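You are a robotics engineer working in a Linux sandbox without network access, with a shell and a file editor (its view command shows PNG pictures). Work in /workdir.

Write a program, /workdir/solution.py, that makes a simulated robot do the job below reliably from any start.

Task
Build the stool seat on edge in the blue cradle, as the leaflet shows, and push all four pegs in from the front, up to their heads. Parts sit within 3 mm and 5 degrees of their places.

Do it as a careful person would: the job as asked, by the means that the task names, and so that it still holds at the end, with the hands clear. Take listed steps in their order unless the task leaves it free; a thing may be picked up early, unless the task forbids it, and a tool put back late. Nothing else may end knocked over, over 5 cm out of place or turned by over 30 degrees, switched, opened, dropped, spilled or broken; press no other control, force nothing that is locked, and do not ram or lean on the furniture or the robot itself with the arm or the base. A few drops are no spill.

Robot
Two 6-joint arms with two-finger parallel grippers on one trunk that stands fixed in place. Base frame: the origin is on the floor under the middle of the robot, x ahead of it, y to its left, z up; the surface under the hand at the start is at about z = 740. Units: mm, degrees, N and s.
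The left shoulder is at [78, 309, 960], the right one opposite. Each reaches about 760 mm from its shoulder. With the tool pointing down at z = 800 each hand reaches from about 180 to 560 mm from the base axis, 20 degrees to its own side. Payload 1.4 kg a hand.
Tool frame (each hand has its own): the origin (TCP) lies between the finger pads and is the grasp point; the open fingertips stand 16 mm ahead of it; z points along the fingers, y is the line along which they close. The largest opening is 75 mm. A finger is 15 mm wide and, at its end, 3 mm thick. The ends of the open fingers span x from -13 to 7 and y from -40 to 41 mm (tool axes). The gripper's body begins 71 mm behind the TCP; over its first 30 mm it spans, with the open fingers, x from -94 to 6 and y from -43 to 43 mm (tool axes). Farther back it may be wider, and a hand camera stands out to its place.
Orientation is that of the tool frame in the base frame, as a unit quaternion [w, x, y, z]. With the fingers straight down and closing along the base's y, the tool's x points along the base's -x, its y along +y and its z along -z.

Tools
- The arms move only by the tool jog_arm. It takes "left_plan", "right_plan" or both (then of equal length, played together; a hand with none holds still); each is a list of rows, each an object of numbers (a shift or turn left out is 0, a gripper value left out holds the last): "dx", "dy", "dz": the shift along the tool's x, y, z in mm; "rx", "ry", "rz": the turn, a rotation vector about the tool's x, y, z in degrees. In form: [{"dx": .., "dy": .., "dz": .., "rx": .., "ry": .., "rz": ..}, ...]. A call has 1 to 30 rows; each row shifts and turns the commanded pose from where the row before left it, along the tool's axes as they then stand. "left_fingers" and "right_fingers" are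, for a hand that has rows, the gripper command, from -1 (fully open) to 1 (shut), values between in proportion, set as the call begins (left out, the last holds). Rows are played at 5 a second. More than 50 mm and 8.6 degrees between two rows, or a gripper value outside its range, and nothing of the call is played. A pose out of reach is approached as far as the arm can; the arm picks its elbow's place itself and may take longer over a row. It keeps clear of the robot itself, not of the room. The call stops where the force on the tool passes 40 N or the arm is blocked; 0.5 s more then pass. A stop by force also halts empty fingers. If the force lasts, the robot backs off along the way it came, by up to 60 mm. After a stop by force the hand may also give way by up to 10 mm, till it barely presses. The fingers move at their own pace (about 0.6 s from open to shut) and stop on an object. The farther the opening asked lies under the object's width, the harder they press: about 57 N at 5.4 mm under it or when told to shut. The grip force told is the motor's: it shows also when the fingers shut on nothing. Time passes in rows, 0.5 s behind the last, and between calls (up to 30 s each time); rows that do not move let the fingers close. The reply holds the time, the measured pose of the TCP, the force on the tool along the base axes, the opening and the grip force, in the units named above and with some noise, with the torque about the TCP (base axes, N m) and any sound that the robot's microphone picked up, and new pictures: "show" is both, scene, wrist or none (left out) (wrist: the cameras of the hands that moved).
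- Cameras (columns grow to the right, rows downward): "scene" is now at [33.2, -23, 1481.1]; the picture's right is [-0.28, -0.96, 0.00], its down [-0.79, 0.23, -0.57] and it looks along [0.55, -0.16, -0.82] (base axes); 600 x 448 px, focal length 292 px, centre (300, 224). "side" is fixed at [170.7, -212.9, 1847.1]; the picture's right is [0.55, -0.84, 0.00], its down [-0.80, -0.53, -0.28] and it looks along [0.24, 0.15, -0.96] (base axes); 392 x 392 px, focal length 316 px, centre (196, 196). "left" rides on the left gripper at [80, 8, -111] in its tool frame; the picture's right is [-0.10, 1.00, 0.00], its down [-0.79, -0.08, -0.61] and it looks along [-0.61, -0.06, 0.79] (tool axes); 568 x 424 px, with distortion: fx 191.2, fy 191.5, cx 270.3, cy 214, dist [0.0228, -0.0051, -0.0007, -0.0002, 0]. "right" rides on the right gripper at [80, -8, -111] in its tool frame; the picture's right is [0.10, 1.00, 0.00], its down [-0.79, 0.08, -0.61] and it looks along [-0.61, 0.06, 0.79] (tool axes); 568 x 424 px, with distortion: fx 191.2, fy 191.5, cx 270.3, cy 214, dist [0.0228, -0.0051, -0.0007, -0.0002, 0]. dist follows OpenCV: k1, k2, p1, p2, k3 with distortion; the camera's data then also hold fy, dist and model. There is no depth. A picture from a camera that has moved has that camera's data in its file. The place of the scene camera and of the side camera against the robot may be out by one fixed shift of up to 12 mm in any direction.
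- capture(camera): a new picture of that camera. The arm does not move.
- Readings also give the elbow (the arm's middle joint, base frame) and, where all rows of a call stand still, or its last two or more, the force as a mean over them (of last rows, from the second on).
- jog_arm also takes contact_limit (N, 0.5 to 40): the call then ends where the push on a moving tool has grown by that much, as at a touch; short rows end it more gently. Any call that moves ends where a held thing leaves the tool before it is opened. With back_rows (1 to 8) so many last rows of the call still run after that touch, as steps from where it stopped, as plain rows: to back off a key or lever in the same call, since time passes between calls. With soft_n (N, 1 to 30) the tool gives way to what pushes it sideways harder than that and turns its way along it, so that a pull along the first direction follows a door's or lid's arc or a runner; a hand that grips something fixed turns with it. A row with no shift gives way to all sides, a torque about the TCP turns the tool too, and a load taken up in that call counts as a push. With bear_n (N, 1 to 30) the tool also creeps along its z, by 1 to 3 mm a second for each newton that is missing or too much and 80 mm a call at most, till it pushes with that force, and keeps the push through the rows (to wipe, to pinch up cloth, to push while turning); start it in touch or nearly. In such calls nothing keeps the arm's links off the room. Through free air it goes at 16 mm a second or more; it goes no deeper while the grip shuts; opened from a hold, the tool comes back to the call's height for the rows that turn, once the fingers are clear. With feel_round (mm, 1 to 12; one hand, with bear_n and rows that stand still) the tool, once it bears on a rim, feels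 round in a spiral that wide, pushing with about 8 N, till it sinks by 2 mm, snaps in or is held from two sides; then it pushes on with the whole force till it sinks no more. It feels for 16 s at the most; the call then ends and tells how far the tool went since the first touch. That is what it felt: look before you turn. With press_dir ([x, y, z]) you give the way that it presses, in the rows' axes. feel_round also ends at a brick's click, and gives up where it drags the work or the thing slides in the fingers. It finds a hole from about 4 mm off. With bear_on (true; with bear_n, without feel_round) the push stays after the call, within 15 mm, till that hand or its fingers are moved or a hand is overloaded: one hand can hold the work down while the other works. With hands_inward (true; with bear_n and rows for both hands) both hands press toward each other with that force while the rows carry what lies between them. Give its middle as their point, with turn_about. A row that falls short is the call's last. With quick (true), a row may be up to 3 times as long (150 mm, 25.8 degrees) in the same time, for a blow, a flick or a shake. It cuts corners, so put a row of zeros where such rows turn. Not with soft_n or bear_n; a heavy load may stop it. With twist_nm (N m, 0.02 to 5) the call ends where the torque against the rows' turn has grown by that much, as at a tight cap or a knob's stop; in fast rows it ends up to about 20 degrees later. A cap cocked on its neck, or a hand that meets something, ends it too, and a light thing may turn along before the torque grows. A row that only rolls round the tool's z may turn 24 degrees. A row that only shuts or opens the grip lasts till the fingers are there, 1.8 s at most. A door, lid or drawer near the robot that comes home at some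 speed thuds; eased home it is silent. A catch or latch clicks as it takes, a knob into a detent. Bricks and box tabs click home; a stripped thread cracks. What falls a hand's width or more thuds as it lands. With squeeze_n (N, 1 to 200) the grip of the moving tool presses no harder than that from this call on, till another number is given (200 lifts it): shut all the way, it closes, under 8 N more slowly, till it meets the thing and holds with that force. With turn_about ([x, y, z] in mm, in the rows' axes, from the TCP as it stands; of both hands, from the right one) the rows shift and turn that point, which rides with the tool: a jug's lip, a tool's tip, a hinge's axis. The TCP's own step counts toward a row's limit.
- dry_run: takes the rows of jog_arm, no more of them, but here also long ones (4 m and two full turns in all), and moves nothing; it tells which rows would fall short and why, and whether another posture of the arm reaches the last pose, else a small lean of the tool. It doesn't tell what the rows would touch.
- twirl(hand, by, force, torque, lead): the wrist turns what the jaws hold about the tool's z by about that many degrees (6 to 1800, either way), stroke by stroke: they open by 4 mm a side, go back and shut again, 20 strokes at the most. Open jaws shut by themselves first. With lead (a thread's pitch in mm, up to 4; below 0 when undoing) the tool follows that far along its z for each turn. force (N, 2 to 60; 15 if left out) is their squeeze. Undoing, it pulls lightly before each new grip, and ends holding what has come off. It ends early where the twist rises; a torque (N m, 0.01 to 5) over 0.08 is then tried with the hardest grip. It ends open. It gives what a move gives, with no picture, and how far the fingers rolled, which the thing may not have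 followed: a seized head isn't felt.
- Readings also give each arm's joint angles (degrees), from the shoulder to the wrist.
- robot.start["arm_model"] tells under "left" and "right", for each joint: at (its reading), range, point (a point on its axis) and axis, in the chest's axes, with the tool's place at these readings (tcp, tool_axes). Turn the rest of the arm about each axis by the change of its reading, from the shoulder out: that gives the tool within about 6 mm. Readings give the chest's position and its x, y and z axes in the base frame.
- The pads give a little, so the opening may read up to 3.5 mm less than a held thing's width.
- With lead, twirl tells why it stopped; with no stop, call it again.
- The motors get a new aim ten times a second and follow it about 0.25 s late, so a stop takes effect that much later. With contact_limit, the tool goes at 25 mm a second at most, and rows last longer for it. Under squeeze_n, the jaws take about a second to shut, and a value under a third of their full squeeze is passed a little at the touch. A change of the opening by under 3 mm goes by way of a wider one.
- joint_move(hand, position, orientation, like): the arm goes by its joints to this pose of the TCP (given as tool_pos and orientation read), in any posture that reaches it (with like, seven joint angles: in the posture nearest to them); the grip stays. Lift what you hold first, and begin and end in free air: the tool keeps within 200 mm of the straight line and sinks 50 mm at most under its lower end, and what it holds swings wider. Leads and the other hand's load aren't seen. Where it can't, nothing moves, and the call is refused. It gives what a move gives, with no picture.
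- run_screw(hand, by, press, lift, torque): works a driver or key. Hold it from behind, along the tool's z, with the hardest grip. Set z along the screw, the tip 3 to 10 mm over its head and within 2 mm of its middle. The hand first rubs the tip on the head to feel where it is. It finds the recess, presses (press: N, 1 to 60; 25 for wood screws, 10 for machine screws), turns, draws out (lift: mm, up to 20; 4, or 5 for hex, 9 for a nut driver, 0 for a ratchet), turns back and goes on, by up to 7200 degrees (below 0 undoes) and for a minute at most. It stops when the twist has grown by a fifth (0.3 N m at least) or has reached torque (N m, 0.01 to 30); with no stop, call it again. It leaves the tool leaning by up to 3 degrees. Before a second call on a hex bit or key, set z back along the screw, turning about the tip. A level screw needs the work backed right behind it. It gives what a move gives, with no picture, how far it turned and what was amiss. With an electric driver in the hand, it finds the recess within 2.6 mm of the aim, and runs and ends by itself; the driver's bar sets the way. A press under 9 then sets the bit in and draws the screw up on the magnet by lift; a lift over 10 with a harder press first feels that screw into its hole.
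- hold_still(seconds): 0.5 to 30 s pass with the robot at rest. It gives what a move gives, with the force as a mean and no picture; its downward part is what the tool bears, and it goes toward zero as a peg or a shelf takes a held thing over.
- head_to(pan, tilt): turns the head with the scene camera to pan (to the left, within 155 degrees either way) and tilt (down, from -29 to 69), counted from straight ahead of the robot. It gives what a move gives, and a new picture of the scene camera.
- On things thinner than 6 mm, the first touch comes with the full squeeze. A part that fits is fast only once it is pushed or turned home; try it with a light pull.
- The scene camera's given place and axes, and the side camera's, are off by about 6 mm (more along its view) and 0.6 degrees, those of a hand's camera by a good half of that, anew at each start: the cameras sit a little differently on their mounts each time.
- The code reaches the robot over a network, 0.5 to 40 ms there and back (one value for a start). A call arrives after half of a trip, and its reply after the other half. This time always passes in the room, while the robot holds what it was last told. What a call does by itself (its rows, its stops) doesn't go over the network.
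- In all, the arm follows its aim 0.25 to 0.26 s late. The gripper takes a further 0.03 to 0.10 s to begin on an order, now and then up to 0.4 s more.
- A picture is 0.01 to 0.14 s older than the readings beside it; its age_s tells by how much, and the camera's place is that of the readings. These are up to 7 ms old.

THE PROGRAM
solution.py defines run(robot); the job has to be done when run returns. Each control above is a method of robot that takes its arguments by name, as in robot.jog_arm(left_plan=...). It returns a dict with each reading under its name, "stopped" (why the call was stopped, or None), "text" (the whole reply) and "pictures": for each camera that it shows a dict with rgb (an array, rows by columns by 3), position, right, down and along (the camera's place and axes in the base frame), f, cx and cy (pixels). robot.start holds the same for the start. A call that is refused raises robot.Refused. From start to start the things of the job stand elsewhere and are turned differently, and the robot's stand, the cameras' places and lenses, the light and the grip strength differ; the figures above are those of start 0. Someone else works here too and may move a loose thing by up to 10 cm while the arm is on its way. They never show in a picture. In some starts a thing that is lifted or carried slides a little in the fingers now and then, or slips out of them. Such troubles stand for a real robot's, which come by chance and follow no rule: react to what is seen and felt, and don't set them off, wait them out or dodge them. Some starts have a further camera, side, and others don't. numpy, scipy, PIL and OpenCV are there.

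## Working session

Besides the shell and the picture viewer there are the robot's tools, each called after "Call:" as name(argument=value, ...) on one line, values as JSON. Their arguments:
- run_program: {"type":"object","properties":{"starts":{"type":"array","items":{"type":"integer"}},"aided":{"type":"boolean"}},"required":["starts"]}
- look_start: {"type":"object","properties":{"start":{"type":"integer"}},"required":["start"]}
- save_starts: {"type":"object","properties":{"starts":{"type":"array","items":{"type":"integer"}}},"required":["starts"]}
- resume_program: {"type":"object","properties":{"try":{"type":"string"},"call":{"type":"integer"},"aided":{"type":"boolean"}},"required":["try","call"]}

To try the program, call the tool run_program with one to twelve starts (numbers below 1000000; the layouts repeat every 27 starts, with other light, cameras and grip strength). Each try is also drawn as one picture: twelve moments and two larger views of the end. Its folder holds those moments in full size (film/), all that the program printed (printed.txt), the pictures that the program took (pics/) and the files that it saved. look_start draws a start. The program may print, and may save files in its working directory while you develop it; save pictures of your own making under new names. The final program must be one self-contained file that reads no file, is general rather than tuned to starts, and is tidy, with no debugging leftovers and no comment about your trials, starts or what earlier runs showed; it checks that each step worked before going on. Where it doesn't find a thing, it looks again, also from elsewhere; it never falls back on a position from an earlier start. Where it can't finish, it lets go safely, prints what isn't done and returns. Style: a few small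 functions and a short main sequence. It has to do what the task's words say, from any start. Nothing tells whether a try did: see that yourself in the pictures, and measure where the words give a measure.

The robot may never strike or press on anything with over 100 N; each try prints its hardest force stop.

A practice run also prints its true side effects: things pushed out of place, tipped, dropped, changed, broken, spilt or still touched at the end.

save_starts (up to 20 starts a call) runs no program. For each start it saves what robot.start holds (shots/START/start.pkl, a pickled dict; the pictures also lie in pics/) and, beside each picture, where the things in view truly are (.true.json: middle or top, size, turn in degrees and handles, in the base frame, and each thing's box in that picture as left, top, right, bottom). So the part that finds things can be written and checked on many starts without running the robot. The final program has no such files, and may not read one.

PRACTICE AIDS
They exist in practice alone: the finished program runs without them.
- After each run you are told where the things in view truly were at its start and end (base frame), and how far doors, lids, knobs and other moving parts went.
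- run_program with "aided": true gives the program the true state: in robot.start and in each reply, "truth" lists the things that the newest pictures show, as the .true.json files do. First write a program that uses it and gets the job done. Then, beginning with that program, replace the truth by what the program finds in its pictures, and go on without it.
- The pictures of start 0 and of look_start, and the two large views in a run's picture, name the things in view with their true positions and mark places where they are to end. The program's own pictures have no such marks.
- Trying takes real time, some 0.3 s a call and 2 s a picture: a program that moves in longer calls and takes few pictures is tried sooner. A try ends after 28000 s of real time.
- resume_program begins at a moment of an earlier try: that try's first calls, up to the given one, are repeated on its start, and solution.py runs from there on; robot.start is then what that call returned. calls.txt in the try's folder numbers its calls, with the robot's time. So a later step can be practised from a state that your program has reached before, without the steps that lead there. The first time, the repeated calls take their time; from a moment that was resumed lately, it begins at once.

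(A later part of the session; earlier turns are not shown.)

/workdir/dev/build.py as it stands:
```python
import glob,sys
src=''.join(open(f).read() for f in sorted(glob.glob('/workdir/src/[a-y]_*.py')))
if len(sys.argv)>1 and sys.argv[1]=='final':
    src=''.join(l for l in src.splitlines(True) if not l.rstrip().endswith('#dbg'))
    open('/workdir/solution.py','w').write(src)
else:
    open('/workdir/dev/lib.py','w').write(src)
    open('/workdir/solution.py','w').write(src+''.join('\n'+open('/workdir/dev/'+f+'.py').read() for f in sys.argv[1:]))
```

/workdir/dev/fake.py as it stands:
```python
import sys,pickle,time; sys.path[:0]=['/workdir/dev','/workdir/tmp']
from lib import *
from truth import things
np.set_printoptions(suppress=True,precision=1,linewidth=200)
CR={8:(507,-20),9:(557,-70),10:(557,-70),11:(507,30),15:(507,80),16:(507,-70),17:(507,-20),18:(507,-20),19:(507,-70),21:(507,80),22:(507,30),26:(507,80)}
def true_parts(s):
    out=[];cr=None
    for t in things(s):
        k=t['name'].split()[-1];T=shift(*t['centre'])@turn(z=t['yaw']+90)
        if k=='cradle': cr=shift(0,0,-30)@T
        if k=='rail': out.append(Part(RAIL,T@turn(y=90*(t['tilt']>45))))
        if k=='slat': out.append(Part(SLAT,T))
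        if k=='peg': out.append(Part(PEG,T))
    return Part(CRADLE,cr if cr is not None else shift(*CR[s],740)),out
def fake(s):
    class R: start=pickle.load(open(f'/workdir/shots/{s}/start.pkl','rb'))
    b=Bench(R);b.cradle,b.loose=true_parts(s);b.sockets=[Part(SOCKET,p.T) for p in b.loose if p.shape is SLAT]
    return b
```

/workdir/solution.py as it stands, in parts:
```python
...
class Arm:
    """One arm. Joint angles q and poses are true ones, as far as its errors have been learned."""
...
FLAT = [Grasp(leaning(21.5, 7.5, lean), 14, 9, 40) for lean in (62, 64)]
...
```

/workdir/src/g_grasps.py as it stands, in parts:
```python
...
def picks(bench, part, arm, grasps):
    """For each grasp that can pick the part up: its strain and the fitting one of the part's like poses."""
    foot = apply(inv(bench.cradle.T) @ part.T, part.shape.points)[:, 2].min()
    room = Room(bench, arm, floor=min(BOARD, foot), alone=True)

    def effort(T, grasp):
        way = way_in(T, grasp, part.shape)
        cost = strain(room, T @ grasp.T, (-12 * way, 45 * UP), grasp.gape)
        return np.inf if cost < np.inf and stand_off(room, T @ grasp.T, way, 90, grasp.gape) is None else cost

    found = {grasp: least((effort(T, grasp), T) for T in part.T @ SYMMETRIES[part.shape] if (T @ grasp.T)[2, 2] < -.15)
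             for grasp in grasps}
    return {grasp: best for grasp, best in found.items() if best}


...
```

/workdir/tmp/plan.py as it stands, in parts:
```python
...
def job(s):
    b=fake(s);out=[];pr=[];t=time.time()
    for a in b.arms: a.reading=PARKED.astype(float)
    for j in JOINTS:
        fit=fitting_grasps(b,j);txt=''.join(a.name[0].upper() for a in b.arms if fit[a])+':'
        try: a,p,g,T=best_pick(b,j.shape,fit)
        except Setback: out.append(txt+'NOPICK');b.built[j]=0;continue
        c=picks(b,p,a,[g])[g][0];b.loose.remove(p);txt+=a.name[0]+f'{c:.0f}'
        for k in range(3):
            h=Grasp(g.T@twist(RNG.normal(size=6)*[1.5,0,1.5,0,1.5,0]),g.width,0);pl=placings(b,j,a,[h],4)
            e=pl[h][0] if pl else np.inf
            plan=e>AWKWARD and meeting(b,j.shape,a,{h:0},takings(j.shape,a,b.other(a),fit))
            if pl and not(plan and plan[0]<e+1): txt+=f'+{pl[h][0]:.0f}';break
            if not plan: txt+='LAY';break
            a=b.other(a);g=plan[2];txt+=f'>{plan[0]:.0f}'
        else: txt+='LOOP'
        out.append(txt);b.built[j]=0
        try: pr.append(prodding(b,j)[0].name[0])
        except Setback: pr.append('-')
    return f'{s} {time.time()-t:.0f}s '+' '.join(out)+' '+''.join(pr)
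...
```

```bash
cd /workdir; export OMP_NUM_THREADS=1 OPENBLAS_NUM_THREADS=1; cp -r src src_v9; sed -i 's/fit=fitting_grasps(b,j)/fit=fitting_grasps(b,j)/' tmp/plan.py; python3 dev/build.py dbg; for d in runs/03[2-9]* runs/04[0-6]*; do s=${d##*start}; echo -n "${d:5:3}:$((s%27)) "; done; echo; python3 tmp/plan.py
```

```text
032:0 032:1 032:2 032:4 032:5 032:7 032:8 032:9 033:0 034:0 035:0 036:0 037:0 038:5 039:5 040:4 041:3 042:10 042:11 042:12 042:13 042:14 042:15 042:16 042:17 043:18 043:19 043:20 043:21 043:22 043:23 043:24 043:9 044:25 044:26 044:0 044:1 044:2 044:4 044:5 044:6 045:3 046:7 046:8 046:10 046:11 046:12 046:13 046:14 046:15 
0 22s LR:r0+0 LR:l2+0 LR:l0+0 LR:l0+1 LR:r0>5+0 LR:r0+0 R:r0+0 LR:l0+0 LR:r1+0 rrrrrrrrr
1 15s LR:r0+0 LR:l3+0 LR:l1+0 LR:l0+0 LR:r0>5+1 LR:l0+0 LR:r0+0 LR:l0+0 LR:r0+0 llrrrlrlr
2 19s LR:r0+0 LR:l4+0 LR:l1+0 LR:l0+1 LR:r0>3+0 LR:r0+0 R:r0+0 LR:l0+0 LR:r0+0 rrrrrrrrr
3 18s R:r0+0 LR:l0+0 LR:l0+0 L:l0LAY R:r1+1 LR:r0+0 R:r0+2 LR:r0LAY L:r1>13+2 rrrrrrrrr
4 21s LR:r0+0 LR:l3+0 LR:l1+0 LR:l0+0 LR:r0>4+1 LR:l0+0 LR:l0+0 LR:l1+0 LR:r0+0 lllllllll
5 23s LR:r0+0 LR:r1+0 LR:l0+0 LR:l0+1 LR:r0>4+0 LR:r0+0 R:r0+0 LR:l0+0 LR:r0+0 rrrrrrrrr
6 22s LR:r0+0 LR:l4+0 LR:l1+0 LR:l0+0 LR:r0>2+0 LR:l0+0 LR:r0+0 LR:l0+0 LR:r1+0 llrrrlrlr
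7 21s LR:r0+0 LR:l5+0 LR:l1+0 LR:l0+0 LR:r0>2+0 LR:l0+0 LR:r0+0 LR:l0+0 LR:r1+0 llrrrlrlr
8 16s LR:r0+0 LR:l2+0 LR:l0+0 LR:l0+0 LR:r0>4+1 LR:l0+0 LR:r0+0 LR:l0+0 LR:r0+0 rlrrrlrlr
9 18s LR:r0+0 LR:l2+0 LR:l0+0 LR:l0+0 LR:r0>7+3 LR:l0+0 LR:r0+0 LR:l0+0 LR:r0+0 rlrrrlrlr
10 15s LR:r0+0 LR:l3+0 LR:l0+0 LR:l0+0 LR:r0>8+4 LR:r0+0 LR:r0+0 LR:l0+0 LR:r0+0 rlrrrlrlr
11 20s LR:r0+0 LR:l3+0 LR:l1+0 LR:l0+0 LR:r0>4+0 LR:l0+0 LR:r0+0 LR:r0+0 LR:l1+0 rllrrlrlr
12 17s LR:r0+0 LR:l2+0 LR:l0+0 LR:l0+0 LR:r0>4+0 LR:l0+0 LR:r0+0 LR:l0+0 LR:r1+0 rlrrllrlr
13 18s LR:r0+0 LR:l4+0 LR:l1+0 LR:l0+0 LR:r0>3+0 LR:l0+0 LR:r0+0 LR:l0+0 LR:r0+0 rlrrllrlr
14 19s LR:r0+0 LR:l4+0 LR:l1+0 LR:l0+0 LR:r0>5+1 LR:l0+0 LR:r0+0 LR:l1+0 LR:r1+0 rlrrrlrlr
15 21s LR:r0+0 LR:l3+0 LR:l0+0 LR:l0+0 LR:r1>3+1 LR:l0+0 LR:l0+0 LR:l1+0 LR:r0+0 lllllllll
16 22s LR:r0+0 LR:l5+0 LR:l2+0 LR:l0+0 LR:r0>3+0 LR:r0+0 LR:r0+0 LR:l0+0 LR:r0+0 rlrrrlrlr
17 23s LR:r0+0 LR:r3+0 LR:l1+0 LR:l0+0 LR:r0>4+0 LR:l0+0 LR:r0+0 LR:l0+0 LR:r0+0 llrrrlrlr
18 22s LR:r0+0 LR:l3+0 LR:l1+0 LR:l0+0 LR:r0>3+1 LR:l0+0 LR:r0+0 LR:r0+0 LR:l1+0 rlrrllrlr
19 26s LR:r0+0 LR:r1+0 LR:l2+0 LR:l0+0 LR:r0>4+0 LR:l0+0 LR:r0+0 LR:l0+0 LR:r1+0 rlrrrlrlr
20 25s LR:r0+0 LR:l3+0 LR:l1+0 LR:l0+0 LR:r1>5+0 LR:l0+0 LR:r0+0 LR:r0+0 LR:l1+0 rlrrllrlr
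21 22s LR:r0+0 LR:l5+0 LR:l1+0 LR:l0+0 LR:r0>4+2 LR:l0+0 LR:r0+0 LR:l0+0 LR:l1+0 lllllllll
22 19s LR:r0+0 LR:l1+0 LR:l0+0 LR:l0+0 LR:r0>3+1 LR:l0+0 LR:l0+0 LR:r0+0 LR:r0+0 rllrllrlr
23 16s LR:r0+0 LR:l3+0 LR:l0+0 LR:l0+0 LR:r0>4+1 LR:l0+0 LR:r0+0 LR:r0+0 LR:l0+0 llrrrlrlr
24 18s LR:r0+0 LR:l5+0 LR:l1+0 LR:l0+0 LR:r0>4+1 LR:l0+0 LR:r0+0 LR:l0+0 LR:r1+0 llrrrlrlr
25 17s LR:r0+0 LR:l4+0 LR:l1+0 LR:l0+0 LR:r0>4+0 LR:l0+0 LR:r0+0 LR:l0+0 LR:r1+0 llrrllrlr
26 15s LR:r0+0 LR:l4+0 LR:l1+0 LR:l0+0 LR:r0>4+1 LR:l0+0 LR:r0+0 LR:l0+0 LR:l2+0 lllllllll
```

```bash
cd /workdir; ls runs | tail -3; tail -5 solution.py
```

```text
053_start57
054_start57
055_start57

plain_run=run
def run(robot): plain_run(Spy(robot))
PATIENCE=6
def short(j): return ''.join(w[0] for w in j.name.split() if w not in('of','the'))
```

```bash
cd /workdir; export OMP_NUM_THREADS=1 OPENBLAS_NUM_THREADS=1; grep -n "< -.15" src/*; sed -i 's/\[2, 2\] < -.15/[2, 2] < -.03/' src/g_grasps.py; python3 dev/build.py dbg; python3 tmp/plan.py 3 3 3 3
```

```text
src/g_grasps.py:88:    found = {grasp: least((effort(T, grasp), T) for T in part.T @ SYMMETRIES[part.shape] if (T @ grasp.T)[2, 2] < -.15)
src/g_grasps.py:100:                          for S in SYMMETRIES[joint.shape] for T in [end @ S @ grasp.T] if T[2, 2] < -.15) for grasp in grasps}
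3 22s R:r0+0 LR:l0+0 LR:l0+0 L:l0+2 R:r1+1 LR:r0+0 R:r0+2 LR:r0LAY L:r1>13+3 rrrrrrrrr
3 22s R:r0+0 LR:l0+0 LR:l0+0 L:l0+2 R:r1+1 LR:r0+0 R:r0+2 LR:r0LAY L:r1>13+3 rrrrrrrrr
3 20s R:r0+0 LR:l0+0 LR:l0+0 L:l0+2 R:r1+1 LR:r0+0 R:r0LAY LR:r0LAY L:r1>14+1 rrrrrrrrr
3 20s R:r0+0 LR:l0+0 LR:l0+0 L:l0+2 R:r1+1 LR:r0+0 R:r0LAY LR:r0LAY L:r1>14+1 rrrrrrrrr
```

```bash
cd /workdir && ls && wc -l src/*.py solution.py
```

```text
dev
pics
runs
shots
solution.py
src
src_v1
src_v2
src_v3
src_v4
src_v5
src_v6
src_v7
src_v8
src_v9
src_v9cant
start0
tmp
    71 src/a_geometry.py
    96 src/b_shapes.py
   174 src/c_tracker.py
   298 src/d_arm.py
   210 src/e_bench.py
   138 src/f_finding.py
   159 src/g_grasps.py
   286 src/h_steps.py
   240 src/i_joining.py
  1735 solution.py
  3407 total
```

```bash
cd /workdir && cat dev/build.py && cat dev/dbg.py && cat tmp/lg.sh tmp/pu.sh
```

```text
import glob,sys
src=''.join(open(f).read() for f in sorted(glob.glob('/workdir/src/[a-y]_*.py')))
if len(sys.argv)>1 and sys.argv[1]=='final':
    src=''.join(l for l in src.splitlines(True) if not l.rstrip().endswith('#dbg'))
    open('/workdir/solution.py','w').write(src)
else:
    open('/workdir/dev/lib.py','w').write(src)
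    open('/workdir/solution.py','w').write(src+''.join('\n'+open('/workdir/dev/'+f+'.py').read() for f in sys.argv[1:]))
import sys,pickle,os,time,atexit,traceback
np.set_printoptions(suppress=True,precision=2,linewidth=200)
DBG=dict(n=0,log=[],verbose=True)
def note(view,what,fit,bodies,others):
    if what=='part' and sys._getframe(2).f_code.co_name in('sightings','support'): return
    if not hasattr(view,'im'):
        DBG['n']+=1;view.n=DBG['n'];view.lines=0
        view.im=(255*cv2.resize(view.image[...,::-1],None,fx=2.5,fy=2.5,interpolation=cv2.INTER_CUBIC).clip(0,1)**.85).astype(np.uint8)
    nm={id(s):n for n,s in dict(RAIL=RAIL,SLAT=SLAT,PEG=PEG,CRADLE=CRADLE,SOCKET=SOCKET,PALM=PALM,F0=FINGERS[0],F1=FINGERS[1]).items()};enc=lambda B:[(nm.get(id(s)),T) for s,T in B]
    a=getattr(view,'arm',None)
    rec=dict(n=view.n,what=what,T=view.T,focal=view.focal,centre=view.centre,dist=view.distortion,bodies=enc(bodies),others=enc(others),blockers=enc(view.blockers),q=fit.quality,w=fit.weight,twist=fit.twist,cov=fit.cov)
    if view.lines==0: rec['jpg']=cv2.imencode('.png',view.raw)[1]
    if a: rec.update(arm=a.name,reading=a.reading,side=a.side,aim=a.aim,mount=a.mount,load=a.held is not None)
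    rec['truth']=DBG.get('truth')
    pickle.dump(rec,open('views.pkl','ab'))
    if what=='near': bodies=bodies[:0] or bodies
    col=dict(fixed=(0,255,0),part=(255,0,255),held=(255,0,0)).get(what,(0,0,255))
    for u in outline(view,bodies,others)[1]: cv2.circle(view.im,tuple(np.round(((u+.5)*2.5-.5)*16).astype(int)),12,col,-1,cv2.LINE_AA,4)
    t=f'{what} q{fit.quality:.2f} w{fit.weight:.0f} {fit.twist.round(1)}'
    cv2.putText(view.im,f'{view.n} '+t,(8,view.im.shape[0]-12-24*view.lines),0,.7,col,2);view.lines+=1
    os.makedirs('ov',exist_ok=True);cv2.imwrite(f'ov/{view.n:03d}.jpg',view.im,[1,90])
    open('fits.txt','a').write(f'{view.n} {t}\n')
def jlog(a,path,run,free):
    e=a.q-path[-1];J=a.chain(a.q)[2]
    pickle.dump(dict(arm=a.name,q=a.q,lead=a.aim-a.reading,side=a.side,run=run,free=free,e=e,n=len(path),last=path[-1]-path[-2] if len(path)>1 else 0*e,load=a.held is not None,J=J,T=a.T,f=a.robot.last[a.name+'_ft_force'],m=a.robot.last[a.name+'_torque']),open('joints.pkl','ab'))
    open('fits.txt','a').write(f'     {a.name[0]} e={e.round(2)} side={a.side.astype(int)} run={run.round(1)} -> {(a.T[:3,:3]@(J@e)[:3]).round(1)}\n')
class Spy:
    def __init__(s,r): s.r=r;s.start=r.start;s.Refused=r.Refused;s.n=0;s.last=r.start
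    def __getattr__(s,k):
        f=getattr(s.r,k)
        def g(**a):
            o=f(**a);s.n+=1;s.last=o;DBG['truth']=[(t['name'],t['centre'],t['yaw'],t['tilt']) for t in o.get('truth') or []]
            open('fits.txt','a').write(f'  call {s.n} {k} t={o.get("t")} {o.get("stopped") or ""} {[x for x in o if "sound" in x or "reach" in x or "hear" in x]} w={o.get("left_width")},{o.get("right_width")} {[o[x] for x in o if "sound" in x] or ""}\n')
            return o
        return g
def log(*a): print(*a,file=open('fits.txt','a'))
def snap(bench):
    r=bench.robot
    for o in [bench]+bench.arms: o.robot=None
    names={id(j):i for i,j in enumerate(JOINTS)};sh={id(s):n for n,s in dict(RAIL=RAIL,SLAT=SLAT,PEG=PEG,CRADLE=CRADLE,SOCKET=SOCKET).items()}
    class P(pickle.Pickler):
        def persistent_id(s,o): return ('J',names[id(o)]) if id(o) in names else ('S',sh[id(o)]) if id(o) in sh else ('C',o.__name__) if o is Bench or o is Arm or o is Part else None
    P(open(f'snap_{r.n}.pkl','wb')).dump(bench)
    for o in [bench]+bench.arms: o.robot=r
    log('SNAP call',r.n)
def unsnap(f,robot):
    class U(pickle.Unpickler):
        def persistent_load(s,k): return JOINTS[k[1]] if k[0]=='J' else globals()[k[1]]
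    b=U(open(f,'rb')).load();b.__dict__.setdefault('cants',dict.fromkeys(JOINTS,0))
    for o in [b]+b.arms: o.robot=robot
    return b
def truth_near(b,j):
    C=b.cradle.T;out=[]
    for n,c,yaw,tilt in DBG.get('truth') or []:
        k=n.split()[-1];l=apply(inv(C),c)
        if any(dict(rail=RAIL,slat=SLAT,peg=PEG).get(k) is x.shape and norm(l-x.T[:3,3])<45 for x in [j]+j.hosts[:1]): out.append(f'{k}{l.round().astype(int)}{tilt}')
    return ' '.join(out)

plain_run=run
def run(robot): plain_run(Spy(robot))
PATIENCE=6
def short(j): return ''.join(w[0] for w in j.name.split() if w not in('of','the'))
#!/bin/bash
# lg.sh RUN [from-pattern] [n]  : condensed log
grep -v "^  call\|^     [lr] e=\|^[0-9]* part\|^    [ ~(a-z].*[a-z(]*(.*)$\|^ *File\|^ *[~^]*$\|^SNAP\|Traceback" /workdir/runs/$1/fits.txt | awk -v p="$2" '$0~p{f=1} f' | awk '/^[0-9]+ (fixed|near|held|SLID|gauge) /{ if($1!=n){printf "%s%s",(n?"\n":""),$1;n=$1}; printf " %s%s/%s",substr($2,1,1),substr($3,2),substr($4,2); next} {gsub(/  +/," ");printf " |%s",$0}' | cut -c1-${4:-230} | head -${3:-60}; echo
for d in /workdir/runs/$1_start*; do echo -n "== ${d##*start}"; grep -E "^##|^  push|^  gauge" $d/fits.txt | awk -v p="$2" '/^##/{on=($0~p); if(on)printf "\n%s %s %s:",$2,$3,$6; next} on&&/push/{printf " %s/%s",$2,$5} on&&/gauge/{printf " g%s",$3}' | grep -v ':$'; done
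```

```bash
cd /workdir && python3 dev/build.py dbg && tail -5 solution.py
```

```text
plain_run=run
def run(robot): plain_run(Spy(robot))
PATIENCE=6
def short(j): return ''.join(w[0] for w in j.name.split() if w not in('of','the'))
```

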